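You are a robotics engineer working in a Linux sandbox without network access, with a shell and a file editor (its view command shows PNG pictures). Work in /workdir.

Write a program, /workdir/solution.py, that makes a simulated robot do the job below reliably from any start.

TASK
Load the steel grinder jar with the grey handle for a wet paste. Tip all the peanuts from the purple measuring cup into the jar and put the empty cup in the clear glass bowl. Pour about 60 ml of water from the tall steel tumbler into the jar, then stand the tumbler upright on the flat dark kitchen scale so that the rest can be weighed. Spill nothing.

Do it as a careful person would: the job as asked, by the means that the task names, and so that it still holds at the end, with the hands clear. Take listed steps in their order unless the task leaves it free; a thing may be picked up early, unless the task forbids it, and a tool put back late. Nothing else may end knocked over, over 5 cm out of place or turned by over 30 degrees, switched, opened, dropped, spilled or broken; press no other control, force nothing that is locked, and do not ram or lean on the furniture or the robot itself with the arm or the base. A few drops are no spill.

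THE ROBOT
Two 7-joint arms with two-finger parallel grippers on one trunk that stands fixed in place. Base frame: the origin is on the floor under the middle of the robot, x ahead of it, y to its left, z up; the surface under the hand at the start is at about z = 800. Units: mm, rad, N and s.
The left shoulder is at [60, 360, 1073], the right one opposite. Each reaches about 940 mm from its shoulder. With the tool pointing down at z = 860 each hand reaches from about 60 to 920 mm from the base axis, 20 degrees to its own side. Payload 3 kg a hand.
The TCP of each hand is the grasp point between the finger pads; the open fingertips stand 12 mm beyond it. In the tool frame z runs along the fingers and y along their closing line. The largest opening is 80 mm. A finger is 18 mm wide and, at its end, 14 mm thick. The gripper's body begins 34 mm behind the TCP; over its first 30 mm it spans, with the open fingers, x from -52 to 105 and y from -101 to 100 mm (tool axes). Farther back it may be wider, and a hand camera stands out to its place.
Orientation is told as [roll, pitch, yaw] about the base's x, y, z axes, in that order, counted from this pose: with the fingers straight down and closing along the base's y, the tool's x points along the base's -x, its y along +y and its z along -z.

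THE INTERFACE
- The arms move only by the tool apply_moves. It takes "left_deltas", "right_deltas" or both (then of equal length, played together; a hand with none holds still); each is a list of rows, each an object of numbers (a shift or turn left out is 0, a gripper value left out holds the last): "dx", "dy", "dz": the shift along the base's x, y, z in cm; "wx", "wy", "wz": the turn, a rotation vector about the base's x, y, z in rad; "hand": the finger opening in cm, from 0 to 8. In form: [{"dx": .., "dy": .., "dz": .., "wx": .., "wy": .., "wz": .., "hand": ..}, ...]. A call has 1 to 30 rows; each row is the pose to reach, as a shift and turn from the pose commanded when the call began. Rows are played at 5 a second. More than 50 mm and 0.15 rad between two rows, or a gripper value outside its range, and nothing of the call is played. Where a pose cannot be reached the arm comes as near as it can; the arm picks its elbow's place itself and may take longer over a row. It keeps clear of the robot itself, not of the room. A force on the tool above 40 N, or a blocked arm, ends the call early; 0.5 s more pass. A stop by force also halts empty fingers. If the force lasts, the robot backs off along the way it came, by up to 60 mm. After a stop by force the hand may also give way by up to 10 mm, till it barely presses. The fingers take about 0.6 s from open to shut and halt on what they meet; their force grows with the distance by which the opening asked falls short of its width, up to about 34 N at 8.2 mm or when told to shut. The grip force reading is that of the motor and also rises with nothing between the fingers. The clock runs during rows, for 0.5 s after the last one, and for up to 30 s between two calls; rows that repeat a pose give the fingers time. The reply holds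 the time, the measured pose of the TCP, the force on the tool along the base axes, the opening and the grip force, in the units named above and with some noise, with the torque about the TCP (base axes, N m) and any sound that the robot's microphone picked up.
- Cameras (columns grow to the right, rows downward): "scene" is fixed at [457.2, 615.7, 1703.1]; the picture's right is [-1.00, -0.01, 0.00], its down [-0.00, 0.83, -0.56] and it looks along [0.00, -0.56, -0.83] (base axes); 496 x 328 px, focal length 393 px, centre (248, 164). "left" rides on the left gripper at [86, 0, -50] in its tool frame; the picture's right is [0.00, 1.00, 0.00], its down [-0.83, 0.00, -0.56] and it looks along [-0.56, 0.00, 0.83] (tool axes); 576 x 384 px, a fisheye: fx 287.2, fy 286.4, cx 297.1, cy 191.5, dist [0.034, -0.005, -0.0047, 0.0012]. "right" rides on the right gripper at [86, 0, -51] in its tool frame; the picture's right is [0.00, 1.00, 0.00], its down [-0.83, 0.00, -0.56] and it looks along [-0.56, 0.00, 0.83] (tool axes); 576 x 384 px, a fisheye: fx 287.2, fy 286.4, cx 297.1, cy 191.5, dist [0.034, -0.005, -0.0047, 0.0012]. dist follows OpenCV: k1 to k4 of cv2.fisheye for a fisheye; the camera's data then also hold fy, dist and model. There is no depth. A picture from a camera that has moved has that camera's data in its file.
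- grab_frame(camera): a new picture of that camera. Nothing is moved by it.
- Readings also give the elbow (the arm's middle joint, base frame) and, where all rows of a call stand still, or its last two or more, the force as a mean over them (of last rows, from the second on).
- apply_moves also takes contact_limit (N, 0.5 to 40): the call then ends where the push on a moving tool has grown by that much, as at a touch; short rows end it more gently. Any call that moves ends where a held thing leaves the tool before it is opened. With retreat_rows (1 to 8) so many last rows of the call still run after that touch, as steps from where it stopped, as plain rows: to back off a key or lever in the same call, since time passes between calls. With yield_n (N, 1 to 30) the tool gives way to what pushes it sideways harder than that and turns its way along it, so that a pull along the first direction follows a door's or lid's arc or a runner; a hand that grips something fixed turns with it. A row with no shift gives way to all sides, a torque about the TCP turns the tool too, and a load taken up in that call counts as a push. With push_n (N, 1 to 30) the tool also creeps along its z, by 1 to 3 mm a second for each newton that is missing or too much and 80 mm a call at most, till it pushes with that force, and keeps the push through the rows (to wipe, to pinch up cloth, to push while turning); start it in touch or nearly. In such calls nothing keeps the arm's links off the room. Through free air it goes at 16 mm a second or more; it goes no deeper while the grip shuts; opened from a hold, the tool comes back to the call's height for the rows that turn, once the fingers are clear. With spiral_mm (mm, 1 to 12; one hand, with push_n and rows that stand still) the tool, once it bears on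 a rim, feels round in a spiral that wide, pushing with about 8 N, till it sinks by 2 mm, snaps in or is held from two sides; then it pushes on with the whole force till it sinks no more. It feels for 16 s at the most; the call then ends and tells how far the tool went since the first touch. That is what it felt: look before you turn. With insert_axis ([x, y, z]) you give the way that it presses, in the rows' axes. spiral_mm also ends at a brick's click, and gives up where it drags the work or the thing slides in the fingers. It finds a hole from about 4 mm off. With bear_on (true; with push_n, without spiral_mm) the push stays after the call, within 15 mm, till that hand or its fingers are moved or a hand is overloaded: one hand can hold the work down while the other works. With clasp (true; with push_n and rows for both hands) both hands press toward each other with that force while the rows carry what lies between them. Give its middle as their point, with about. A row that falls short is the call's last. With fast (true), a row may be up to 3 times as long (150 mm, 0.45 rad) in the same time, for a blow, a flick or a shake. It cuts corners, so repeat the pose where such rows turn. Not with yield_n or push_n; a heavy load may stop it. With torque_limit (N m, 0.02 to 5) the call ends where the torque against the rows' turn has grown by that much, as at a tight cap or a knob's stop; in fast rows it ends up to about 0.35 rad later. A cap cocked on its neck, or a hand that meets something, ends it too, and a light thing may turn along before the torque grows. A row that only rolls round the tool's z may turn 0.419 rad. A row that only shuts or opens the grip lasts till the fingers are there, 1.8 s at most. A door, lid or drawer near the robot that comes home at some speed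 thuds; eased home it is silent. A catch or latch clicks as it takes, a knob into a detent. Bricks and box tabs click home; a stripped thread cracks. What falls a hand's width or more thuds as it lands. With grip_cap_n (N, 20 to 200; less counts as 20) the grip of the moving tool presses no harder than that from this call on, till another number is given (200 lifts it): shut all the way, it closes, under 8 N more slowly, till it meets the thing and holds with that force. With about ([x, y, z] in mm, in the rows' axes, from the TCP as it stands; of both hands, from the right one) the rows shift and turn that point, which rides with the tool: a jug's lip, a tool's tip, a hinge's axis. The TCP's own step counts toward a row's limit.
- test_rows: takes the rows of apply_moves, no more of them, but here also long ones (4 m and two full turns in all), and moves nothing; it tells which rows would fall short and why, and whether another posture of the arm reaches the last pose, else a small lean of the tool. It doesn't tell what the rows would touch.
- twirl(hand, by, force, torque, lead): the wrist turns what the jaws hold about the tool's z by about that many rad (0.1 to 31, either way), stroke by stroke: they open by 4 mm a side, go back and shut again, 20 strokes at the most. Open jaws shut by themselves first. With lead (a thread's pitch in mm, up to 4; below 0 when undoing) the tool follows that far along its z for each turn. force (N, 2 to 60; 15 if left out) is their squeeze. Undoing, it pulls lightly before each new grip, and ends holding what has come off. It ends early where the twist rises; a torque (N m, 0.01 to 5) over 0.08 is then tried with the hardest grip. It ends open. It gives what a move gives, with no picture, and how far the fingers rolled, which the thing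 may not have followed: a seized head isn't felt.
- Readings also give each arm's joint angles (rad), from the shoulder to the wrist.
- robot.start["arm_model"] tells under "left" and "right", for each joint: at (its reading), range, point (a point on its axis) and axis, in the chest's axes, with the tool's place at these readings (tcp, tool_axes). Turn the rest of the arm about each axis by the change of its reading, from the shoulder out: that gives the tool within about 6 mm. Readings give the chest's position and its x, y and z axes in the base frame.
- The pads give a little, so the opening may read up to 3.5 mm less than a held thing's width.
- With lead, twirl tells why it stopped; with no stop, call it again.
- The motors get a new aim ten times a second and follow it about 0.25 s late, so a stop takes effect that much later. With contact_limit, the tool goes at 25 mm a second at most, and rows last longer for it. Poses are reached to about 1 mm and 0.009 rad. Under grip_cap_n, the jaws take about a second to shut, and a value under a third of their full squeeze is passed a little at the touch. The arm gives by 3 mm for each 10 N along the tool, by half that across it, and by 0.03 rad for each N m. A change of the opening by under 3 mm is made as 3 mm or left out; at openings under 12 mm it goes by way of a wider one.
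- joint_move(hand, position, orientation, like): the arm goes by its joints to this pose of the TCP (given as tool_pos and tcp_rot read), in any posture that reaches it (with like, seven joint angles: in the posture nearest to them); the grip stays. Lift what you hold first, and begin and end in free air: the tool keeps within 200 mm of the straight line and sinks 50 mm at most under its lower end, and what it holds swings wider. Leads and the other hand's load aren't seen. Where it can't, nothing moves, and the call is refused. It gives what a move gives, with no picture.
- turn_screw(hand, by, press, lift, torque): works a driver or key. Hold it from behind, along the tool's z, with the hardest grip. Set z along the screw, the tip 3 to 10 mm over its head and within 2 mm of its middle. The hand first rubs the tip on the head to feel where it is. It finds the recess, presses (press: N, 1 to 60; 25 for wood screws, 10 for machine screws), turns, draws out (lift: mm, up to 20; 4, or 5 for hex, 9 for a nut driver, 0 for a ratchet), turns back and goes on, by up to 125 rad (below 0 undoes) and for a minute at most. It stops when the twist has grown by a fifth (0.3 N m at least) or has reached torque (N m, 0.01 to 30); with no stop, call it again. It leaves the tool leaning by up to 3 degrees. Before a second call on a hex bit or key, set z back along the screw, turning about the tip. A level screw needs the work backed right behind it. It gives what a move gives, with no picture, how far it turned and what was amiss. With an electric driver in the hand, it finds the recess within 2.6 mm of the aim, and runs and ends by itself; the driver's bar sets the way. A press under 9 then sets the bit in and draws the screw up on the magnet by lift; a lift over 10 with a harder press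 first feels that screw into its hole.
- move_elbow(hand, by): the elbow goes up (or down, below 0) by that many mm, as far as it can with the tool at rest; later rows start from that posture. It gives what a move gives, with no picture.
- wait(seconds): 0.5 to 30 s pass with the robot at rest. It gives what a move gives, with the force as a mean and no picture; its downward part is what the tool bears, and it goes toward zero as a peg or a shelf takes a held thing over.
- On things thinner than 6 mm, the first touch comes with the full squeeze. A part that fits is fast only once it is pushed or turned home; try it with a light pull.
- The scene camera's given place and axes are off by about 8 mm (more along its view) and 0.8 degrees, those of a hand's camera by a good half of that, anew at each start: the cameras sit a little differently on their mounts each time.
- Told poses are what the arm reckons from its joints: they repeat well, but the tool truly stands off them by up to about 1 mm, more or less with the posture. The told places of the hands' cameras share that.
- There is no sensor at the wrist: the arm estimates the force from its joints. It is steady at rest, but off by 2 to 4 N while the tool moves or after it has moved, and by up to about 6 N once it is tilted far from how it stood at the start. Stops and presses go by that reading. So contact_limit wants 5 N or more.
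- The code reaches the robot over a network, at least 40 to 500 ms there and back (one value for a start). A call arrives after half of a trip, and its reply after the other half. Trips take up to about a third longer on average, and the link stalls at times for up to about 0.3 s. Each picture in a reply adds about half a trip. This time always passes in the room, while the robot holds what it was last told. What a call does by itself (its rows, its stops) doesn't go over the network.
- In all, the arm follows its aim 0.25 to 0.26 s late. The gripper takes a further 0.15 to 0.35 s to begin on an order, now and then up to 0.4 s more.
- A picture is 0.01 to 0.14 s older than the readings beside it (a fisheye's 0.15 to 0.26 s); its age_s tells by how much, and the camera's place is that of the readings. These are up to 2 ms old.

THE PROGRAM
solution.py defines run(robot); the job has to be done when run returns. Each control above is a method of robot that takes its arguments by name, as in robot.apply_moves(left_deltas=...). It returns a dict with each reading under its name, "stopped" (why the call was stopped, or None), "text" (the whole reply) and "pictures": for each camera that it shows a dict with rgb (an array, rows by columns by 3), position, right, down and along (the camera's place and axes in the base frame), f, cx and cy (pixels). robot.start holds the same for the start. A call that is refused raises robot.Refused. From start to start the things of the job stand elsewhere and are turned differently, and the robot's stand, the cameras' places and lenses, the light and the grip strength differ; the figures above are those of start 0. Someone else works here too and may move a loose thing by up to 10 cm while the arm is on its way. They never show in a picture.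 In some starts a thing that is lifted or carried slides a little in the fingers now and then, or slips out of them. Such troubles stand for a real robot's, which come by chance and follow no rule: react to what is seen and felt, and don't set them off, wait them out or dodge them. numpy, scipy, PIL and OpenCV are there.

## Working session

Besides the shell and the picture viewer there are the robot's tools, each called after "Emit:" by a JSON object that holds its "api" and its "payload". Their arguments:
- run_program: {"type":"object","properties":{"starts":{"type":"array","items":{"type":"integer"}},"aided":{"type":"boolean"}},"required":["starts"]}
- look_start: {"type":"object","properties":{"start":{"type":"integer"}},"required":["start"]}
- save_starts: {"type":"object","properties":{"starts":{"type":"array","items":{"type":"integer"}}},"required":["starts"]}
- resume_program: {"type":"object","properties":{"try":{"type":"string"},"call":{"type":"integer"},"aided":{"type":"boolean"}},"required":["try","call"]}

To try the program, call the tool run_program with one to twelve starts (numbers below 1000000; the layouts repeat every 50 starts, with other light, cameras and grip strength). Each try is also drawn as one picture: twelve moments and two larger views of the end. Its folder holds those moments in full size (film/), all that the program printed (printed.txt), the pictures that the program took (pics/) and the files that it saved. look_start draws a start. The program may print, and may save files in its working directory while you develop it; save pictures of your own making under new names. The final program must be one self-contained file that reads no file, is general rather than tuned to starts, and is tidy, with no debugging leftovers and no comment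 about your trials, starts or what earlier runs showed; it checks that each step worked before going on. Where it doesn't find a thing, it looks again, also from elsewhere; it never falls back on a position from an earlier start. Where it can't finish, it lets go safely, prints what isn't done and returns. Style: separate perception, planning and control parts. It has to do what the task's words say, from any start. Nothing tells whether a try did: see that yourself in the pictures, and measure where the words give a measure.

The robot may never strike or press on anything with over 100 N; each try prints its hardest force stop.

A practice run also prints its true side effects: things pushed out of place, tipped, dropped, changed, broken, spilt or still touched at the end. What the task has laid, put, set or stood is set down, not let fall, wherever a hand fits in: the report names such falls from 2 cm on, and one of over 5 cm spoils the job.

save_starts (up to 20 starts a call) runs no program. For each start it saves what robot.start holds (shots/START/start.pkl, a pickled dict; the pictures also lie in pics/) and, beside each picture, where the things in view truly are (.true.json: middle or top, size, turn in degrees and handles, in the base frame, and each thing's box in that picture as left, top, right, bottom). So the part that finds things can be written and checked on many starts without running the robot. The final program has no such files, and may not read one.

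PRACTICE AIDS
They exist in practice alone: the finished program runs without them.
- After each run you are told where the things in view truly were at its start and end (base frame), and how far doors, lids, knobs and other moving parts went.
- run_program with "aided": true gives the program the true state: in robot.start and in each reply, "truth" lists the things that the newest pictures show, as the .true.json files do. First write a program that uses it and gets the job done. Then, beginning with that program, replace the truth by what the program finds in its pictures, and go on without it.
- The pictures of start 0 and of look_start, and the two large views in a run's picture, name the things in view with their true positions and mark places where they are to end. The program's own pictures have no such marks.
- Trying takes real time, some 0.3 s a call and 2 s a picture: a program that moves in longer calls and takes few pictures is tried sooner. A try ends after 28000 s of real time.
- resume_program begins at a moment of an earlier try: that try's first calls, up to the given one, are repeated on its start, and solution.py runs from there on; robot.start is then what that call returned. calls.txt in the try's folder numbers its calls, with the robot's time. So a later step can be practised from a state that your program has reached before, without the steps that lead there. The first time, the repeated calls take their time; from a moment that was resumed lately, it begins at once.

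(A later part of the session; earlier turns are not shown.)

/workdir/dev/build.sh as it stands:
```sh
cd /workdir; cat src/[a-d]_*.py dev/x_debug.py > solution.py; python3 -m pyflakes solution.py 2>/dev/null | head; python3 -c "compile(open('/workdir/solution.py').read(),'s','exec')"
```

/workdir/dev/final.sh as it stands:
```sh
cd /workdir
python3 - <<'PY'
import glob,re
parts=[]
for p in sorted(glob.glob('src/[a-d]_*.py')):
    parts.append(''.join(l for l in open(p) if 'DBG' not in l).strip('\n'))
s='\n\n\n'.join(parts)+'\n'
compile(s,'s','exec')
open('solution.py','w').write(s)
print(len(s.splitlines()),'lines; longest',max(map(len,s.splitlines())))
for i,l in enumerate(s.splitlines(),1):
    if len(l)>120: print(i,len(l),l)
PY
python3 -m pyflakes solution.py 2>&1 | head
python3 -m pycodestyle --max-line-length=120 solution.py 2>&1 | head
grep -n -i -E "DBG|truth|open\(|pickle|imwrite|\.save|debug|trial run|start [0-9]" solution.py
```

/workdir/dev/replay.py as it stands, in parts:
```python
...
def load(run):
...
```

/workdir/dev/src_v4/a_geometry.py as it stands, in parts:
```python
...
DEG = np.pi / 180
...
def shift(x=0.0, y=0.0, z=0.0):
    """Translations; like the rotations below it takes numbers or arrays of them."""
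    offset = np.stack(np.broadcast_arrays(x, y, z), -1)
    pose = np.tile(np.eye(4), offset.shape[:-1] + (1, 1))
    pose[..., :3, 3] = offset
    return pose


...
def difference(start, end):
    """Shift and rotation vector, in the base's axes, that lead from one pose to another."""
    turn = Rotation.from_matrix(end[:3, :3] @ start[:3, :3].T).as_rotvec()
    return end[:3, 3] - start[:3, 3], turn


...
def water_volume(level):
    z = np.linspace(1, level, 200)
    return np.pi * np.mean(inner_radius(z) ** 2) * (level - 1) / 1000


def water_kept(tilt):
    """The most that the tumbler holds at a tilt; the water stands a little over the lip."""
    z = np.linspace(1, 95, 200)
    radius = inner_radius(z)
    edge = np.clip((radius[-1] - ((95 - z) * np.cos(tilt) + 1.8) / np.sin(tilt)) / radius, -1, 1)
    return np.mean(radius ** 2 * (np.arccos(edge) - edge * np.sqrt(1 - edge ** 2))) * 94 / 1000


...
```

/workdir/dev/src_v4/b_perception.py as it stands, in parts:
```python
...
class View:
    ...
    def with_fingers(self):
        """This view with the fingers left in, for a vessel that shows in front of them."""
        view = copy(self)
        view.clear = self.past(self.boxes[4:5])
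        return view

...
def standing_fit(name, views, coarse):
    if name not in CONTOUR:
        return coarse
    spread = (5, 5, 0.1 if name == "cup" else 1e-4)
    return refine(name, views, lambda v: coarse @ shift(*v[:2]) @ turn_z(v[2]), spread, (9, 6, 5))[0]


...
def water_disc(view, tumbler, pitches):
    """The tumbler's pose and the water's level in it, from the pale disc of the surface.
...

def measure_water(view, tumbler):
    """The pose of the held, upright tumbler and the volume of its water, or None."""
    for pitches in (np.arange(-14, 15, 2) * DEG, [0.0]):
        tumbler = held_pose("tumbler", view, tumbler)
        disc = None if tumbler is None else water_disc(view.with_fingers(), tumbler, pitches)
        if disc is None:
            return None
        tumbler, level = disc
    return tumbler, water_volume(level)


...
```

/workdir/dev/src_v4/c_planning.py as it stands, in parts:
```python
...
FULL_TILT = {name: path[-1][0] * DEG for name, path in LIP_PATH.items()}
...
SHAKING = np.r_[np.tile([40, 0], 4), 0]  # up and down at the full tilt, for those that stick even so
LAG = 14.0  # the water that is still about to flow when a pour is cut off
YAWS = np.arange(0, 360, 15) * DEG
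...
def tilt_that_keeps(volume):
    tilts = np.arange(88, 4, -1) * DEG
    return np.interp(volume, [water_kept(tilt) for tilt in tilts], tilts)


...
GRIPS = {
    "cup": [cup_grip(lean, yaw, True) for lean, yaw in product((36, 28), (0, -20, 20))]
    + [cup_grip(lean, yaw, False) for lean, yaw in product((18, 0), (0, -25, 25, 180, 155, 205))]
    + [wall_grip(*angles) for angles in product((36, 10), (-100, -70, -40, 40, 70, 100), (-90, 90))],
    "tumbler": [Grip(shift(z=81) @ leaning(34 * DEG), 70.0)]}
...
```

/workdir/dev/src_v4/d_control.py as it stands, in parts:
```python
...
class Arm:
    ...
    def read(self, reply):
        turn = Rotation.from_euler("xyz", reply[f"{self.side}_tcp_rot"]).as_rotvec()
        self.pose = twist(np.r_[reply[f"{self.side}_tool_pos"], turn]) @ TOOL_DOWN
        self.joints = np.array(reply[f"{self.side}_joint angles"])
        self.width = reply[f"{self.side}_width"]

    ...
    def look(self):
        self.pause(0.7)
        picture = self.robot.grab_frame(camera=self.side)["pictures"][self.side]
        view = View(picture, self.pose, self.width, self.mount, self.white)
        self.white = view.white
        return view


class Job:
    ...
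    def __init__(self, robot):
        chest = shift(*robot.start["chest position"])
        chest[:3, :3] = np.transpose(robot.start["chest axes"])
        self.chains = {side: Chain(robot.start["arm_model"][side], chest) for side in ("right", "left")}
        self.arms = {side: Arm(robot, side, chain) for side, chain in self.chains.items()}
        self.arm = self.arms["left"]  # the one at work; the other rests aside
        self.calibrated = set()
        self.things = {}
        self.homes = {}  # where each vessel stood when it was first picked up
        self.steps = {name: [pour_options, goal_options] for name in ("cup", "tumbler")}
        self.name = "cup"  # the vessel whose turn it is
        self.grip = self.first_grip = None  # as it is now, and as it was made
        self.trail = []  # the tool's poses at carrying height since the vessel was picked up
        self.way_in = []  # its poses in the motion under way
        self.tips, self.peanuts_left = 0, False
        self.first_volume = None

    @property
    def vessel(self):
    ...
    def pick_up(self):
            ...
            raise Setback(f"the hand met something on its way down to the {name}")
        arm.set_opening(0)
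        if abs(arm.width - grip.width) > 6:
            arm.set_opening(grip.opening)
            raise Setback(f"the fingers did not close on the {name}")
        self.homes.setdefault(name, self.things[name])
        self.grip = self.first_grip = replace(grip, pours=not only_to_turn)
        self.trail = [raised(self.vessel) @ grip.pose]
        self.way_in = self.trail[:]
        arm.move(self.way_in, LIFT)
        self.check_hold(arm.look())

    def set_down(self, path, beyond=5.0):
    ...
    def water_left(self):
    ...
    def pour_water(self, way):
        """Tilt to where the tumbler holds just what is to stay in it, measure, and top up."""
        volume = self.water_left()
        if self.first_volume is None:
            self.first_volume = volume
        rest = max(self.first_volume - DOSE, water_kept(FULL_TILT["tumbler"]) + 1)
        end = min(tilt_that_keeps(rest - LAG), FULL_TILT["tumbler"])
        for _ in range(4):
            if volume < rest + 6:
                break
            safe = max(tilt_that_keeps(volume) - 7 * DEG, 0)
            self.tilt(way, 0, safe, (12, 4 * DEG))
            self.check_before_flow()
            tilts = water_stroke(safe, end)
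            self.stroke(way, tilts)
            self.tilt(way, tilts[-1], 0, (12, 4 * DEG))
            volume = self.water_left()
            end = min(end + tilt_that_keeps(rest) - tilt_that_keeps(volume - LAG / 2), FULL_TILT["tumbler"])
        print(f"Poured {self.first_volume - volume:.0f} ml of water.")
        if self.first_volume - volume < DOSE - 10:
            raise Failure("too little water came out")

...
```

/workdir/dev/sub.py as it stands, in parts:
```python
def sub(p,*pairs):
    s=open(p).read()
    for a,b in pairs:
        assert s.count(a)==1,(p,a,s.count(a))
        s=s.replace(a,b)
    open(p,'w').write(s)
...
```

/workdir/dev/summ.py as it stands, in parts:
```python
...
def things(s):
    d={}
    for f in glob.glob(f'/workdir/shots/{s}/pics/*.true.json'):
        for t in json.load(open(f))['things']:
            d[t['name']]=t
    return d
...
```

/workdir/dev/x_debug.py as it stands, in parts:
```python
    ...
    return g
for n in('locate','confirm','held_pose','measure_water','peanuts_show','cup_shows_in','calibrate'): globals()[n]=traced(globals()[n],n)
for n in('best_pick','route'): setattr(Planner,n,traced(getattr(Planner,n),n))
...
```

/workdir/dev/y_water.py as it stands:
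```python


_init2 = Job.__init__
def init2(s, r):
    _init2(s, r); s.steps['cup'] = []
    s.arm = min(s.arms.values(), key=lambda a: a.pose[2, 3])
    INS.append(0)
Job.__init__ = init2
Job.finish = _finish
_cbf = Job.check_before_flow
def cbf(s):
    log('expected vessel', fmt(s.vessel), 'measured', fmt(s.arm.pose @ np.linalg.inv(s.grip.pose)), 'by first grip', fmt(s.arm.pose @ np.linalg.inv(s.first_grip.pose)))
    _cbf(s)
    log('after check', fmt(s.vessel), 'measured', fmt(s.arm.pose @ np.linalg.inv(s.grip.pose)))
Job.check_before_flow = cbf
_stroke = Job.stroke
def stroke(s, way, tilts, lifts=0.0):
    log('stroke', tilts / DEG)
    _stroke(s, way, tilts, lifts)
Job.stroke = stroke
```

```bash
cd /workdir/dev; cat sub.py; python3 - <<'EOF'
from sub import *
sub(B,('''def measure_water(view, tumbler):
''','''def standing_water(view, tumbler):
    """The volume of water in the tumbler while it stands, so that its height is known, or None."""
    view = view.with_fingers()
    disc = water_disc(view, standing_fit("tumbler", [view], tumbler), np.arange(-4, 5, 2) * DEG)
    return disc and water_volume(disc[1])


def measure_water(view, tumbler):
'''))
sub(C,('LAG = 14.0','LAG = 19.0'))
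sub(D,('''        self.first_volume = None
''','''        self.first_volume = None
        self.misreading = None  # of the volume in the hand, where glints on the rim blur the tumbler's height
'''),
('''        self.way_in = self.trail[:]
''','''        self.way_in = self.trail[:]
        if name == "tumbler" and self.misreading is None:
            self.first_volume = standing_water(arm.look(), self.things[name])
'''),
('''        volume = self.water_left()
        if self.first_volume is None:
            self.first_volume = volume
''','''        reading = self.water_left()
        if self.misreading is None:
            if self.first_volume is None or abs(reading - self.first_volume) > 20:
                self.first_volume = reading
            self.misreading = reading - self.first_volume
        volume = reading - self.misreading
'''),
('''            volume = self.water_left()
            end = min(end''','''            volume = self.water_left() - self.misreading
            end = min(end'''))
EOF
cat > t81.py <<'EOF'
from replay import *
G=GRIPS['tumbler'][0].pose
for s in range(30,40):
    P,V=load('053_start%d'%s);o=2 if s==30 else 0
    v=V(-8-o,70);nom=v.tool@np.linalg.inv(G)
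    print(s,[round(standing_water(v,nom@shift(*d)),1) for d in((0,0),(2,0),(-2,0),(0,2),(0,-3))])
P,V=load('053_start30')
for k in(-8,-6,-4):
    v=V(k,70);nom=v.tool@np.linalg.inv(G);m=measure_water(v,nom);print(m[1],np.round(difference(nom,m[0])[0],1),np.round(difference(nom,m[0])[1]/DEG,1))
EOF
python3 t81.py | sed 's/np.float64//g'
```

```text
def sub(p,*pairs):
    s=open(p).read()
    for a,b in pairs:
        assert s.count(a)==1,(p,a,s.count(a))
        s=s.replace(a,b)
    open(p,'w').write(s)
A,B,C,D=['/workdir/src/'+n+'.py' for n in('a_geometry','b_perception','c_planning','d_control')]
30 [(158.0), (158.0), (158.0), (158.0), (158.0)]
31 [(159.7), (159.7), (159.7), (159.7), (159.7)]
32 [(157.9), (157.9), (157.9), (157.9), (157.9)]
33 [(160.4), (160.4), (160.4), (160.4), (160.4)]
34 [(159.8), (159.8), (159.8), (159.8), (159.8)]
35 [(162.1), (162.1), (162.1), (162.1), (162.1)]
36 [(162.9), (163.0), (163.0), (162.9), (163.0)]
37 [(160.6), (160.6), (160.6), (160.6), (160.6)]
38 [(159.2), (159.2), (159.2), (159.2), (159.2)]
39 [(162.6), (162.6), (162.6), (162.6), (162.6)]
155.01489593681774 [ 0.4 -2.2  0.7] [-0.5  0.3  0. ]
105.10664402986262 [2.  0.6 0.7] [ 1.3 -0.7  0. ]
91.82130741704704 [2.6 1.5 0.9] [ 1.9 -1.1  0. ]
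```

```bash
cd /workdir/dev; cat > around.py <<'EOF'
"for every try of a run: the view over the jar after the water pour"
import sys,glob,cv2,numpy as np,os
ims=[]
for d in sorted(glob.glob(f'/workdir/runs/{sys.argv[1]}_*')):
    f=sorted(glob.glob(d+'/pics/*.png'))[int(sys.argv[2])]
    im=cv2.imread(f);im=(255*(im/255.)**0.75).astype(np.uint8)[:,28:548].copy()
    cv2.putText(im,d.split('_')[-1]+' '+os.path.basename(f)[:-4],(2,14),0,.5,(0,255,255),1);ims.append(im)
n=3
while len(ims)%n: ims.append(ims[0]*0)
cv2.imwrite('/tmp/m1.png',np.vstack([np.hstack(ims[i:i+n]) for i in range(0,len(ims),n)]))
EOF
python3 around.py 053 -4
```

```text
(no output)
```

View /tmp/m1.png

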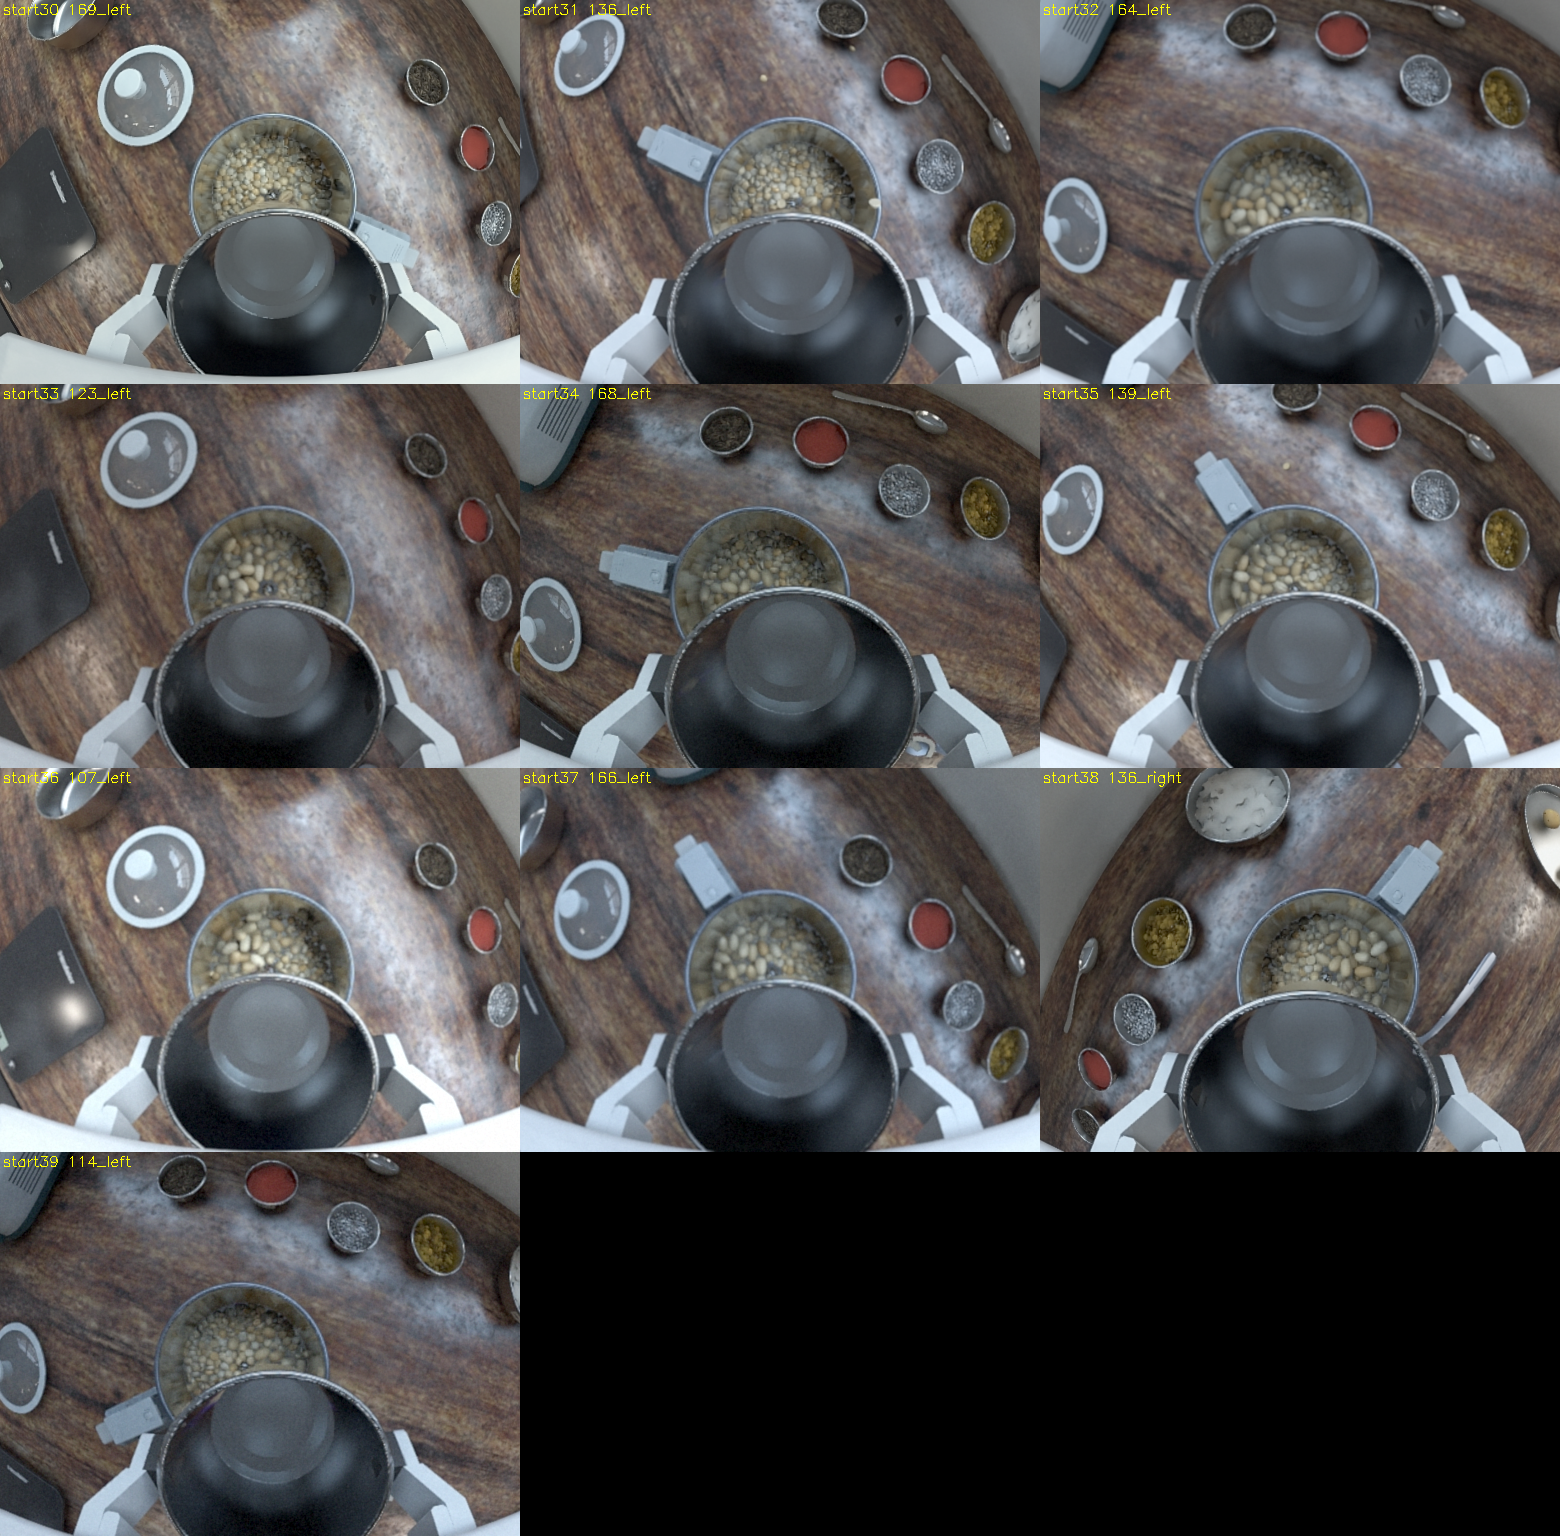

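```bash
cd /workdir; sed -i "s/'measure_water','peanuts_show'/'measure_water','standing_water','peanuts_show'/" dev/x_debug.py; sed -i '/s.arm = min/d' dev/y_water.py; sh dev/build.sh; cat dev/y_water.py >> solution.py; grep -c standing_water solution.py
```

```text
3
```

Emit:
{"api": "run_program", "payload": {"starts": [32,34,39,36,33,4338], "aided": true}}

```text
start 32: the program ran to its end; ended at 124 s after 64 calls; force stops 0; side effects: none; picture: runs/056_start32/film.png
truly, at the start (base frame, mm): measuring cup middle [584.0, 44.0, 817.0], turned 164.0 degrees; grinder jar middle [789.0, 37.0, 856.0], turned -12.0 degrees; glass mixing bowl middle [452.0, -411.0, 844.0], turned -168.0 degrees; water tumbler middle [417.0, -123.0, 848.0], turned -3.0 degrees; kitchen scale pan top [478.0, 250.0, 818.0], turned -90.0 degrees; lid latch middle [717.0, 53.0, 904.0], slid to 0.0 (shut 0.0, open 9.0); grinder jar lid middle [695.0, 285.0, 823.0], turned -90.0 degrees; jar spindle middle [811.0, 32.0, 831.0], turned to -0.0 degrees (shut 0.0, open 360.0); pulse button middle [840.0, 381.0, 874.0], slid to -0.0 (shut 0.0, open 4.0); kitchen scale middle [460.0, 250.0, 809.0], turned -90.0 degrees
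truly, at the end (base frame, mm): measuring cup middle [584.0, 44.0, 817.0], turned 164.0 degrees; grinder jar middle [788.0, 37.0, 856.0], turned -12.0 degrees; glass mixing bowl middle [452.0, -411.0, 844.0], turned -168.0 degrees; water tumbler middle [475.0, 249.0, 866.0], turned 14.0 degrees; kitchen scale pan top [478.0, 250.0, 818.0], turned -90.0 degrees
truly, parts that move: lid latch slides from 0 (shut) to 9 (open) mm: 0 at the start, 0 to 0 on the way, 0 at the end; jar spindle turns from 0 (shut) to 360 (open) degrees: -0 at the start, -0 to -0 on the way, 0 at the end; pulse button slides from 0 (shut) to 4 (open) mm: -0 at the start, -0 to -0 on the way, -0 at the end; kitchen scale tare button slides from 0 (shut) to 2 (open) mm: -0 at the start, -0 to -0 on the way, -0 at the end; speed dial turns from 0 (shut) to 135 (open) degrees: 0 at the start, 0 to 0 on the way, 0 at the end
Poured 67 ml of water.
The job is done.

start 34: the program ran to its end; ended at 121 s after 64 calls; force stops 0; side effects: none; picture: runs/056_start34/film.png
truly, at the start (base frame, mm): measuring cup middle [500.0, -136.0, 817.0], turned 17.0 degrees; grinder jar middle [835.0, 59.0, 856.0], turned -82.0 degrees; glass mixing bowl middle [423.0, -416.0, 844.0], turned 11.0 degrees; water tumbler middle [638.0, 24.0, 848.0], turned -153.0 degrees; kitchen scale pan top [478.0, 250.0, 818.0], turned -90.0 degrees; lid latch middle [825.0, 132.0, 904.0], slid to 0.0 (shut 0.0, open 9.0); tablespoon middle [721.0, -245.0, 809.0], turned -101.0 degrees; coconut slice middle [729.0, -189.0, 811.0], turned -102.0 degrees; coconut slice middle [724.0, -178.0, 806.0], turned -101.0 degrees; coconut slice middle [740.0, -190.0, 808.0], turned -101.0 degrees
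truly, at the end (base frame, mm): measuring cup middle [500.0, -136.0, 817.0], turned 17.0 degrees; grinder jar middle [835.0, 60.0, 856.0], turned -82.0 degrees; glass mixing bowl middle [423.0, -416.0, 844.0], turned 11.0 degrees; water tumbler middle [472.0, 246.0, 866.0], turned -123.0 degrees; kitchen scale pan top [478.0, 250.0, 818.0], turned -90.0 degrees
truly, parts that move: lid latch slides from 0 (shut) to 9 (open) mm: 0 at the start, 0 to 0 on the way, 0 at the end; jar spindle turns from 0 (shut) to 360 (open) degrees: -0 at the start, -0 to -0 on the way, -0 at the end; kitchen scale tare button slides from 0 (shut) to 2 (open) mm: -0 at the start, -0 to -0 on the way, -0 at the end; pulse button slides from 0 (shut) to 4 (open) mm: -0 at the start, -0 to -0 on the way, -0 at the end; speed dial turns from 0 (shut) to 135 (open) degrees: 0 at the start, 0 to 0 on the way, 0 at the end; drive coupler turns from 0 (shut) to 360 (open) degrees: -0 at the start, -0 to -0 on the way, -0 at the end
Poured 62 ml of water.
The job is done.

start 39: the program ran to its end; ended at 123 s after 64 calls; force stops 0; side effects: none; picture: runs/056_start39/film.png
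truly, at the start (base frame, mm): measuring cup middle [516.0, -94.0, 817.0], turned -138.0 degrees; grinder jar middle [798.0, 14.0, 856.0], turned -45.0 degrees; glass mixing bowl middle [507.0, -319.0, 844.0], turned 21.0 degrees; water tumbler middle [383.0, 71.0, 848.0], turned -124.0 degrees; kitchen scale pan top [478.0, 250.0, 818.0], turned -90.0 degrees; lid latch middle [746.0, 66.0, 904.0], slid to 0.0 (shut 0.0, open 9.0); kitchen scale middle [460.0, 250.0, 809.0], turned -90.0 degrees; kitchen scale tare button middle [374.0, 195.0, 819.0], slid to -0.0 (shut 0.0, open 2.0)
truly, at the end (base frame, mm): measuring cup middle [516.0, -94.0, 817.0], turned -138.0 degrees; grinder jar middle [798.0, 14.0, 856.0], turned -45.0 degrees; glass mixing bowl middle [507.0, -319.0, 844.0], turned 21.0 degrees; water tumbler middle [473.0, 249.0, 866.0], turned -138.0 degrees; kitchen scale pan top [478.0, 250.0, 818.0], turned -90.0 degrees
truly, parts that move: lid latch slides from 0 (shut) to 9 (open) mm: 0 at the start, 0 to 0 on the way, 0 at the end; kitchen scale tare button slides from 0 (shut) to 2 (open) mm: -0 at the start, -0 to -0 on the way, -0 at the end; jar spindle turns from 0 (shut) to 360 (open) degrees: -0 at the start, -0 to -0 on the way, 0 at the end; pulse button slides from 0 (shut) to 4 (open) mm: -0 at the start, -0 to -0 on the way, -0 at the end; speed dial turns from 0 (shut) to 135 (open) degrees: 0 at the start, 0 to 0 on the way, 0 at the end; drive coupler turns from 0 (shut) to 360 (open) degrees: -0 at the start, -0 to -0 on the way, -0 at the end
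Poured 62 ml of water.
The job is done.

start 36: the program ran to its end; ended at 190 s after 111 calls; force stops 0; side effects: none; picture: runs/056_start36/film.png
truly, at the start (base frame, mm): measuring cup middle [520.0, -38.0, 817.0], turned -53.0 degrees; grinder jar middle [704.0, 207.0, 856.0], turned 89.0 degrees; glass mixing bowl middle [382.0, -307.0, 844.0], turned -170.0 degrees; water tumbler middle [362.0, 38.0, 848.0], turned -87.0 degrees; kitchen scale pan top [428.0, 350.0, 818.0], turned -90.0 degrees; tablespoon middle [671.0, -145.0, 809.0], turned -101.0 degrees; coconut slice middle [679.0, -89.0, 811.0], turned -102.0 degrees; coconut slice middle [674.0, -78.0, 806.0], turned -101.0 degrees; coconut slice middle [690.0, -90.0, 808.0], turned -101.0 degrees; grinder jar lid middle [645.0, 385.0, 823.0], turned -90.0 degrees
truly, at the end (base frame, mm): measuring cup middle [520.0, -38.0, 817.0], turned -53.0 degrees; grinder jar middle [704.0, 208.0, 856.0], turned 89.0 degrees; glass mixing bowl middle [382.0, -307.0, 844.0], turned -170.0 degrees; water tumbler middle [422.0, 348.0, 866.0], turned -61.0 degrees; kitchen scale pan top [428.0, 350.0, 818.0], turned -90.0 degrees
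truly, parts that move: lid latch slides from 0 (shut) to 9 (open) mm: 0 at the start, 0 to 0 on the way, 0 at the end; jar spindle turns from 0 (shut) to 360 (open) degrees: -0 at the start, -0 to -0 on the way, -0 at the end; pulse button slides from 0 (shut) to 4 (open) mm: -0 at the start, -0 to -0 on the way, -0 at the end; kitchen scale tare button slides from 0 (shut) to 2 (open) mm: -0 at the start, -0 to -0 on the way, -0 at the end; speed dial turns from 0 (shut) to 135 (open) degrees: 0 at the start, 0 to 0 on the way, 0 at the end
Trying anew: the left arm was stopped.
The tumbler has slipped out of the fingers.
Poured 55 ml of water.
The job is done.

start 33: the program ran to its end; ended at 121 s after 64 calls; force stops 0; side effects: none; picture: runs/056_start33/film.png
truly, at the start (base frame, mm): measuring cup middle [423.0, -15.0, 817.0], turned -39.0 degrees; grinder jar middle [648.0, 119.0, 856.0], turned 99.0 degrees; glass mixing bowl middle [388.0, -241.0, 844.0], turned 91.0 degrees; water tumbler middle [382.0, 144.0, 848.0], turned 156.0 degrees; kitchen scale pan top [378.0, 300.0, 818.0], turned -90.0 degrees; lid latch middle [659.0, 47.0, 904.0], slid to 0.0 (shut 0.0, open 9.0); coconut slice middle [629.0, -139.0, 811.0], turned -102.0 degrees; coconut slice middle [624.0, -128.0, 806.0], turned -101.0 degrees; coconut slice middle [640.0, -139.0, 808.0], turned -101.0 degrees; tablespoon middle [621.0, -195.0, 809.0], turned -101.0 degrees
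truly, at the end (base frame, mm): measuring cup middle [423.0, -15.0, 817.0], turned -39.0 degrees; grinder jar middle [648.0, 119.0, 856.0], turned 99.0 degrees; glass mixing bowl middle [388.0, -241.0, 844.0], turned 91.0 degrees; water tumbler middle [377.0, 300.0, 866.0], turned 165.0 degrees; kitchen scale pan top [378.0, 300.0, 818.0], turned -90.0 degrees
truly, parts that move: lid latch slides from 0 (shut) to 9 (open) mm: 0 at the start, 0 to 0 on the way, 0 at the end; jar spindle turns from 0 (shut) to 360 (open) degrees: -0 at the start, -0 to -0 on the way, 0 at the end; pulse button slides from 0 (shut) to 4 (open) mm: -0 at the start, -0 to -0 on the way, -0 at the end; drive coupler turns from 0 (shut) to 360 (open) degrees: -0 at the start, -0 to -0 on the way, -0 at the end; speed dial turns from 0 (shut) to 135 (open) degrees: 0 at the start, 0 to 0 on the way, 0 at the end; kitchen scale tare button slides from 0 (shut) to 2 (open) mm: -0 at the start, -0 to -0 on the way, -0 at the end
Poured 59 ml of water.
The job is done.

start 4338: the program ran to its end; ended at 130 s after 65 calls; force stops 0; side effects: none; picture: runs/056_start4338/film.png
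truly, at the start (base frame, mm): measuring cup middle [372.0, -38.0, 817.0], turned -92.0 degrees; grinder jar middle [796.0, -183.0, 856.0], turned 87.0 degrees; glass mixing bowl middle [396.0, -394.0, 844.0], turned 122.0 degrees; water tumbler middle [647.0, 176.0, 848.0], turned -92.0 degrees; kitchen scale pan top [428.0, 300.0, 818.0], turned -90.0 degrees; kitchen scale middle [410.0, 300.0, 809.0], turned -90.0 degrees; kitchen scale tare button middle [324.0, 245.0, 819.0], slid to -0.0 (shut 0.0, open 2.0)
truly, at the end (base frame, mm): measuring cup middle [372.0, -38.0, 817.0], turned -92.0 degrees; grinder jar middle [796.0, -183.0, 856.0], turned 87.0 degrees; glass mixing bowl middle [396.0, -394.0, 844.0], turned 122.0 degrees; water tumbler middle [420.0, 301.0, 866.0], turned -76.0 degrees; kitchen scale pan top [428.0, 300.0, 818.0], turned -90.0 degrees
truly, parts that move: kitchen scale tare button slides from 0 (shut) to 2 (open) mm: -0 at the start, -0 to -0 on the way, -0 at the end; lid latch slides from 0 (shut) to 9 (open) mm: 0 at the start, 0 to 0 on the way, 0 at the end; jar spindle turns from 0 (shut) to 360 (open) degrees: -0 at the start, -0.1 to -0 on the way, -0.1 at the end; pulse button slides from 0 (shut) to 4 (open) mm: -0 at the start, -0 to -0 on the way, -0 at the end; drive coupler turns from 0 (shut) to 360 (open) degrees: -0 at the start, -0 to -0 on the way, -0 at the end; speed dial turns from 0 (shut) to 135 (open) degrees: 0 at the start, 0 to 0 on the way, 0 at the end
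Poured 62 ml of water.
The job is done.
```

```bash
cd /workdir; for d in runs/055_*; do echo $d; grep -E "standing_water|measure_water" $d/log.txt | cut -c1-110; done; cat > dev/disp.py <<'EOF'
import sys,glob,cv2,numpy as np
ims=[]
for d in sorted(glob.glob(f'/workdir/runs/{sys.argv[1]}_*')):
    im=cv2.imread(sorted(glob.glob(d+'/pics/*.png'))[-1])[100:384,140:430].copy()
    cv2.putText(im,d.split('_')[-1],(2,14),0,.5,(0,255,255),1);ims.append(im)
n=int(sys.argv[2])
while len(ims)%n: ims.append(ims[0]*0)
cv2.imwrite('/tmp/m2.png',np.vstack([np.hstack(ims[i:i+n]) for i in range(0,len(ims),n)]))
EOF
python3 dev/disp.py 055 3
```

```text
runs/055_*grep: runs/055_*/log.txt: No such file or directory
Traceback (most recent call last):
  File "/workdir/dev/disp.py", line 8, in <module>
    cv2.imwrite('/tmp/m2.png',np.vstack([np.hstack(ims[i:i+n]) for i in range(0,len(ims),n)]))
                              ~~~~~~~~~^^^^^^^^^^^^^^^^^^^^^^^^^^^^^^^^^^^^^^^^^^^^^^^^^^^^^^
ValueError: need at least one array to concatenate
```

View /tmp/m2.png

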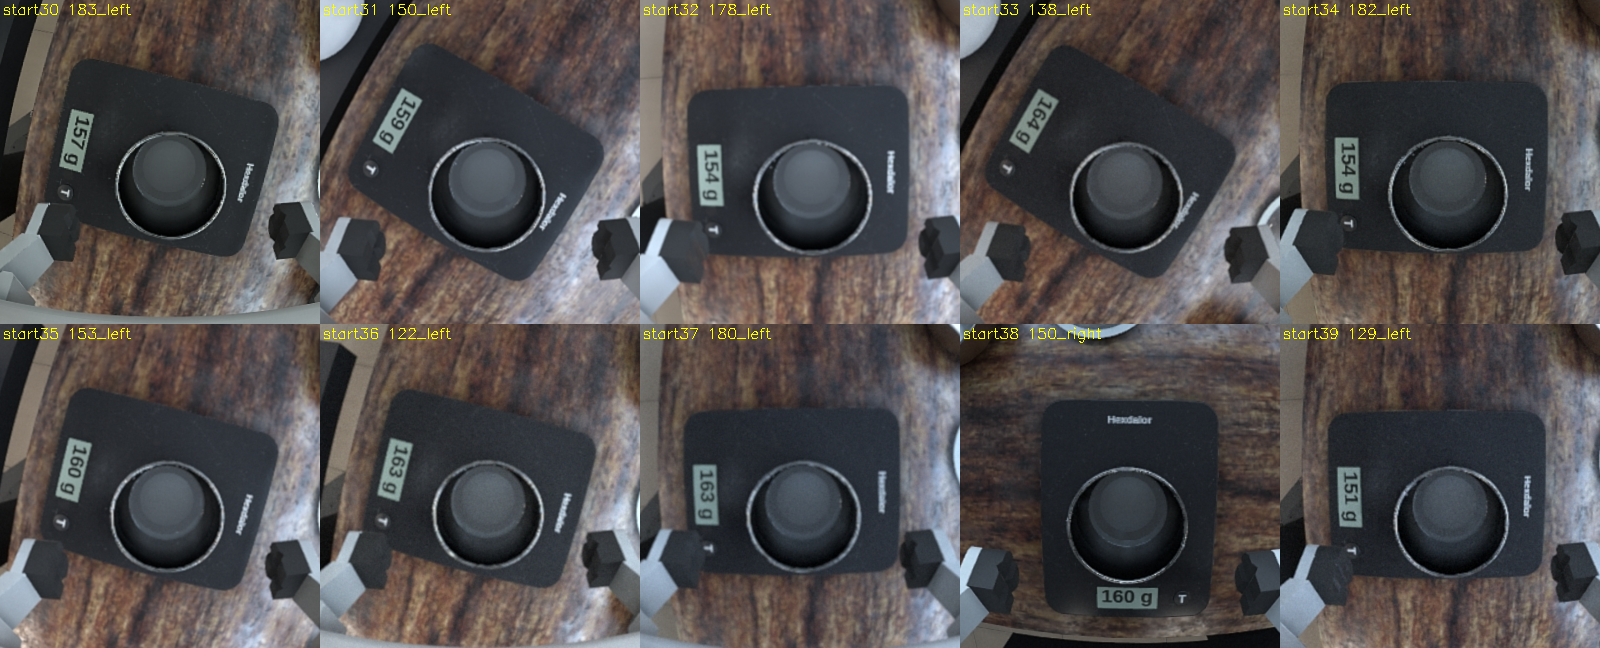

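```bash
cd /workdir; for d in runs/056_*; do echo $d; grep -E "standing_water|measure_water|Route [0-9.]* \[|PIC.*flow|expected" $d/log.txt | cut -c1-100; done; python3 dev/disp.py 056 6
```

```text
runs/056_start32
  65.0 standing_water [] 158.53 (0.94) 
  69.9 route ['left'] Route 4.7 [60. 40.  0.  0.  0.] [ 0.54  0.75 -0.04  1.22 -0.57  0.85 -1.96] ()
  79.5 measure_water [] (<795.7 1.9 943.0 yaw 20.0 tilt 0.4>, 151.48) ((0.62, 0.83), 0.89, (0.62, 0.
  84.3 expected vessel <765.2 -46.3 933.1 yaw 30.5 tilt 47.6> measured <765.7 -45.5 933.3 yaw 30.9 t
  85.7 PIC 12 ['check_before_flow', 'cbf', 'pour_water'] ([782.0, -17.0, 964.0], -48.0, 48)
  97.0 measure_water [] (<793.4 4.2 917.6 yaw 20.0 tilt 0.8>, 84.85) ((0.62, 0.73), 0.90, (0.62, 0.7
runs/056_start33
  64.3 standing_water [] 160.74 (0.95) 
  69.1 route ['left'] Route 0.3 [60.  0.  0.  0.  0.] [ 0.64  0.28 -0.09  1.87 -0.65  1.11 -1.2 ] ()
  77.8 measure_water [] (<625.8 111.1 940.9 yaw 60.0 tilt 0.7>, 157.87) ((0.67, 0.96), 0.94, (0.67, 
  82.5 expected vessel <597.0 62.0 933.3 yaw 60.0 tilt 47.2> measured <596.3 62.2 933.4 yaw 60.1 til
  83.9 PIC 12 ['check_before_flow', 'cbf', 'pour_water'] ([614.0, 93.0, 965.0], 119.0, 46)
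  95.0 measure_water [] (<625.8 112.3 919.3 yaw 60.0 tilt -0.4>, 99.30) ((0.66, 1.00), 0.94, (0.66, 
runs/056_start34
  65.1 standing_water [] 158.72 (0.90) 
  70.0 route ['left'] Route 6.1 [60. 40.  0.  0.  0.] [ 0.47  0.85  0.05  1.06 -0.61  0.91 -1.99] ()
  77.5 measure_water [] (<821.5 6.7 942.3 yaw 20.0 tilt -0.0>, 149.72) ((0.65, 0.86), 0.96, (0.65, 0
  82.3 expected vessel <792.6 -43.0 933.1 yaw 30.5 tilt 47.6> measured <792.8 -43.1 932.9 yaw 30.6 t
  83.6 PIC 12 ['check_before_flow', 'cbf', 'pour_water'] ([809.0, -14.0, 963.0], 162.0, 47)
  94.8 measure_water [] (<821.1 7.6 918.3 yaw 20.0 tilt 0.3>, 87.81) ((0.65, 0.81), 1.00, (0.65, 0.8
runs/056_start36
  63.7 standing_water [] 166.80 (0.96) 
  97.2 standing_water [] 166.68 (0.96) 
 135.4 standing_water [] 166.83 (0.99) 
 140.0 route ['left'] Route 0.3 [60.  0.  0.  0.  0.] [ 0.62  0.33 -0.26  1.84 -0.62  0.98 -1.37] ()
 149.4 measure_water [] (<688.7 199.5 942.5 yaw 60.0 tilt 0.8>, 157.57) ((0.66, 0.97), 0.96, (0.66, 
 154.2 expected vessel <660.4 152.1 934.1 yaw 60.0 tilt 46.1> measured <660.4 152.4 934.0 yaw 59.7 t
 155.5 PIC 22 ['check_before_flow', 'cbf', 'pour_water'] ([675.0, 180.0, 965.0], -101.0, 45)
 166.1 measure_water [] (<688.8 201.1 918.6 yaw 60.0 tilt 0.0>, 102.85) ((0.65, 1.00), 0.90, (0.65, 
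runs/056_start39
  65.1 standing_water [] 158.90 (0.94) 
  69.9 route ['left'] Route 5.0 [60.   40.    0.    0.    3.57] [ 0.53  0.85  0.05  1.05 -0.63  0.95
  79.4 measure_water [] (<797.6 -33.0 943.3 yaw 20.0 tilt 0.4>, 149.63) ((0.64, 0.88), 0.88, (0.64, 
  84.2 expected vessel <768.5 -81.4 933.1 yaw 30.5 tilt 47.5> measured <769.2 -81.4 933.0 yaw 30.3 t
  85.5 PIC 12 ['check_before_flow', 'cbf', 'pour_water'] ([786.0, -53.0, 963.0], 151.0, 47)
  96.7 measure_water [] (<798.4 -31.8 918.7 yaw 20.0 tilt 0.1>, 88.10) ((0.64, 0.80), 0.88, (0.64, 0
runs/056_start4338
  71.2 standing_water [] 159.64 (0.91) 
  75.8 route ['right'] Route 1.2 [285.     0.     0.     0.     0.71] [ 0.62  0.91 -0.31  0.91 -0.34
  84.7 measure_water [] (<784.6 -125.1 939.6 yaw -75.0 tilt 0.4>, 160.60) ((0.70, 1.00), 0.88, (0.70
  89.3 expected vessel <771.4 -71.7 933.2 yaw -75.0 tilt 47.4> measured <771.3 -72.8 933.1 yaw -75.1
  90.6 PIC 12 ['check_before_flow', 'cbf', 'pour_water'] ([781.0, -107.0, 965.0], -155.0, 47)
 101.5 measure_water [] (<785.7 -128.4 919.7 yaw -75.0 tilt 0.2>, 98.82) ((0.70, 1.00), 0.74, (0.70,
```

View /tmp/m2.png

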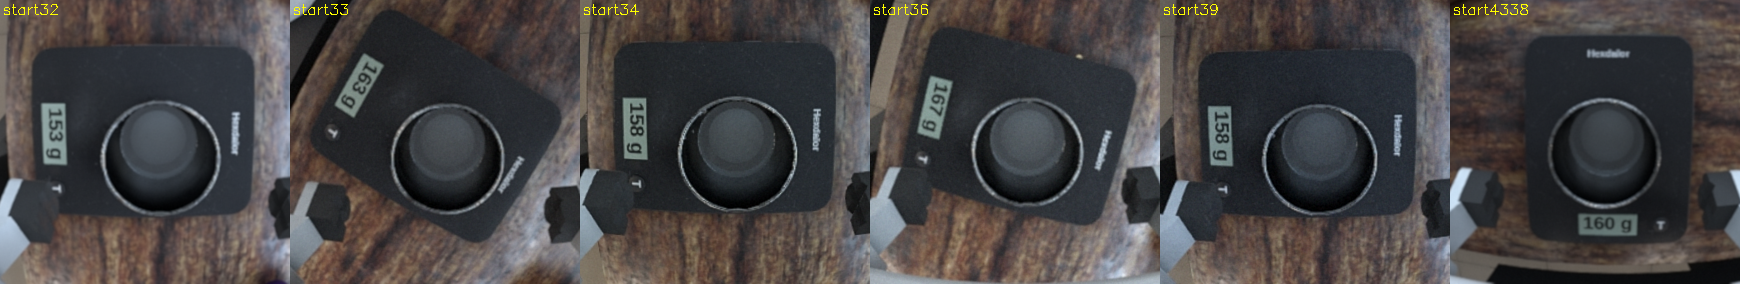

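```bash
cd /workdir/dev; python3 - <<'EOF'
from sub import *
sub(C,('''LAG = 19.0  # the water that is still about to flow when a pour is cut off
''','''LAG = 12.0  # the water that is still about to flow when a pour is cut off
SAG = 1.4 * DEG  # the tumbler's weight turns it back so far round the line between the pads
'''))
sub(D,('''end = min(tilt_that_keeps(rest - LAG), FULL_TILT["tumbler"])''','''end = min(tilt_that_keeps(rest - LAG) + SAG * np.cos(way[1]) ** 2, FULL_TILT["tumbler"])'''))
exec(open(A).read())
print([round(water_kept(t*DEG),1) for t in (66,67,68,69)])
EOF
sed -n '28,75p' ../runs/056_start36/log.txt | grep -v -E "confirm \['(bowl|scale|jar)" | cut -c1-215 | sed 's/ q \[[^]]*\]//'
```

```text
[np.float64(90.9), np.float64(85.3), np.float64(79.8), np.float64(74.5)]
  52.9 confirm ['tumbler'] (<363.9 37.3 800.0 yaw -0.0 tilt 0.0>, False) ((tumbler, confirm, 0.69, 1.00)) 
  55.0   pick_up l [363.4, 37.0, 938.5] w 80.0 g 0.1 F [-0.4, 0.9, -0.1] 
  56.2 PIC 7 ['aim_anew', 'pick_up'] ([362.0, 38.0, 848.0], -87.0, 0)
  56.2 confirm ['tumbler'] (<363.7 36.9 800.0 yaw -0.0 tilt 0.0>, False) ((tumbler, confirm, 0.80, 1.00)) 
  57.8   pick_up l [363.1, 37.1, 922.5] w 80.0 g 0.1 F [-0.4, 0.3, -0.4] 
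  60.6   feel<pick_up l [363.1, 36.8, 881.1] w 80.0 g 0.1 F [-0.2, -0.4, -1.0] 
  62.5   set_opening<pick_up l [363.0, 36.7, 881.1] w 71.2 g 34.9 F [-0.2, -0.1, -1.1] 
  63.7 PIC 8 ['pick_up'] ([362.0, 38.0, 848.0], -87.0, 0)
  63.7 standing_water [] 166.80 (0.96) 
  66.1   pick_up l [363.0, 36.7, 962.4] w 0.0 g 27.5 F [-0.4, 1.5, -0.7] stopped in row 7 (left hand): the held thing left the tool; the commanded pose is now the measur
  69.4   recover l [362.8, 36.3, 1021.3] w 0.0 g 26.8 F [0.4, 0.5, -0.7] 
  71.2   set_opening<recover l [362.8, 36.4, 1021.2] w 80.0 g 0.1 F [0.5, 0.6, -0.7] 
  73.4   seek<recover l [363.1, -24.0, 1131.1] w 80.0 g 0.1 F [-1.0, 0.5, -1.4] 
  74.7 PIC 9 ['seek', 'recover'] ([352.0, 39.0, 848.0], -81.0, 0)
  77.0   seek<recover l [363.0, 36.3, 1021.2] w 80.0 g 0.2 F [-0.8, 0.4, 0.4] 
  77.0 locate ['tumbler'] <354.0 38.3 800.0 yaw -0.0 tilt 0.0> ((tumbler, locate, 0.77)) 
  77.0 best_pick ['tumbler'] (Pick left 0.0 <354.0 38.3 800.0 yaw 90.0 tilt 0.0> Grip L-0 lean34 [ 1.03  0.02 -0.05  2.16 -0.32  1.48 -0.48], False) () 
  82.6   go_aloft<jump<take_posture<pick_up l [362.7, 36.9, 1110.4] w 80.0 g 0.0 F [-0.5, 0.5, -1.3] 
  83.5   jump<take_posture<pick_up l [354.3, 37.9, 1110.0] w 80.0 g 0.1 F [0.4, 0.4, -0.5] 
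  85.1   take_posture<pick_up l [353.1, 38.7, 1021.2] w 80.0 g 0.0 F [0.0, 0.8, -0.7] 
  86.4 PIC 10 ['take_stock', 'pick_up'] ([352.0, 39.0, 848.0], -81.0, 0)
  86.4 confirm ['tumbler'] (<353.9 38.3 800.0 yaw -0.0 tilt 0.0>, False) ((tumbler, confirm, 0.69, 1.00)) 
  88.4   pick_up l [353.5, 38.6, 939.2] w 80.0 g 0.1 F [-0.6, 0.5, -0.2] 
  89.7 PIC 11 ['aim_anew', 'pick_up'] ([352.0, 39.0, 848.0], -81.0, 0)
  89.7 confirm ['tumbler'] (<353.9 38.0 800.0 yaw -0.0 tilt 0.0>, False) ((tumbler, confirm, 0.80, 1.00)) 
  91.2   pick_up l [353.5, 38.8, 923.3] w 80.0 g 0.1 F [0.2, 0.8, -0.2] 
  94.0   feel<pick_up l [353.5, 38.6, 881.2] w 80.0 g 0.1 F [0.6, 0.0, -0.2] 
  95.9   set_opening<pick_up l [353.3, 38.7, 881.2] w 70.0 g 35.1 F [-1.1, 0.2, 0.1] 
  97.2 PIC 12 ['pick_up'] ([353.0, 39.0, 848.0], -81.0, 0)
  97.2 standing_water [] 166.68 (0.96) 
 100.5   pick_up l [353.8, 38.5, 1021.1] w 69.2 g 35.1 F [0.2, 0.8, -2.8] 
 101.8 PIC 13 ['pick_up'] ([353.0, 39.0, 963.0], -76.0, 1)
 101.8 held_pose ['tumbler'] <354.7 39.1 918.1 yaw 90.2 tilt 0.2> ((0.70, 0.44), (0.91, 0.85)) rel <0.8 -0.8 -21.8 yaw -0.0 tilt 0.0>
 101.8 route ['left'] Route 100.0 <353.9 38.0 800.0 yaw 90.0 tilt 0.0> [ 0.96 -0.01  0.02  2.13 -0.32  1.53 -0.49] () 
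 103.4   travel<put_back l [352.8, 38.1, 1042.8] w 69.2 g 35.0 F [-0.6, 0.3, -4.2] 
 104.7 PIC 14 ['take_stock', 'put_back'] ([351.0, 39.0, 985.0], -76.0, 1)
 104.7 held_pose ['tumbler'] <353.4 38.6 939.4 yaw 90.0 tilt -0.1> ((0.90, 0.84)) rel <-0.3 0.1 -0.6 yaw 0.0 tilt 0.0>
 106.7   set_down<put_back l [353.0, 38.0, 947.7] w 69.2 g 35.5 F [0.8, -0.7, -3.3] 
 108.0 PIC 15 ['set_down', 'put_back'] ([352.0, 39.0, 890.0], -76.0, 1)
 108.0 held_pose ['tumbler'] <353.6 39.2 845.7 yaw 90.1 tilt -0.1> ((0.92, 0.87)) rel <0.3 -0.1 0.5 yaw -0.0 tilt 0.0>
```

```bash
cd /workdir; sh dev/final.sh 2>&1 | grep -v "No module"; cp solution.py dev/solution_clean_v5.py; rm -rf dev/src_v5; cp -r src dev/src_v5; diff dev/solution_clean_v4.py solution.py
```

```text
1660 lines; longest 120
566a567,573
> def standing_water(view, tumbler):
>     """The volume of water in the tumbler while it stands, so that its height is known, or None."""
>     view = view.with_fingers()
>     disc = water_disc(view, standing_fit("tumbler", [view], tumbler), np.arange(-4, 5, 2) * DEG)
>     return disc and water_volume(disc[1])
> 
> 
624c631,632
< LAG = 14.0  # the water that is still about to flow when a pour is cut off
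---
> LAG = 12.0  # the water that is still about to flow when a pour is cut off
> SAG = 1.4 * DEG  # the tumbler's weight turns it back so far round the line between the pads
1295a1304
>         self.misreading = None  # of the volume in the hand, where glints on the rim blur the tumbler's height
1435a1445,1446
>         if name == "tumbler" and self.misreading is None:
>             self.first_volume = standing_water(arm.look(), self.things[name])
1534,1536c1545,1550
<         volume = self.water_left()
<         if self.first_volume is None:
<             self.first_volume = volume
---
>         reading = self.water_left()
>         if self.misreading is None:
>             if self.first_volume is None or abs(reading - self.first_volume) > 20:
>                 self.first_volume = reading
>             self.misreading = reading - self.first_volume
>         volume = reading - self.misreading
1538c1552
<         end = min(tilt_that_keeps(rest - LAG), FULL_TILT["tumbler"])
---
>         end = min(tilt_that_keeps(rest - LAG) + SAG * np.cos(way[1]) ** 2, FULL_TILT["tumbler"])
1548c1562
<             volume = self.water_left()
---
>             volume = self.water_left() - self.misreading
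```

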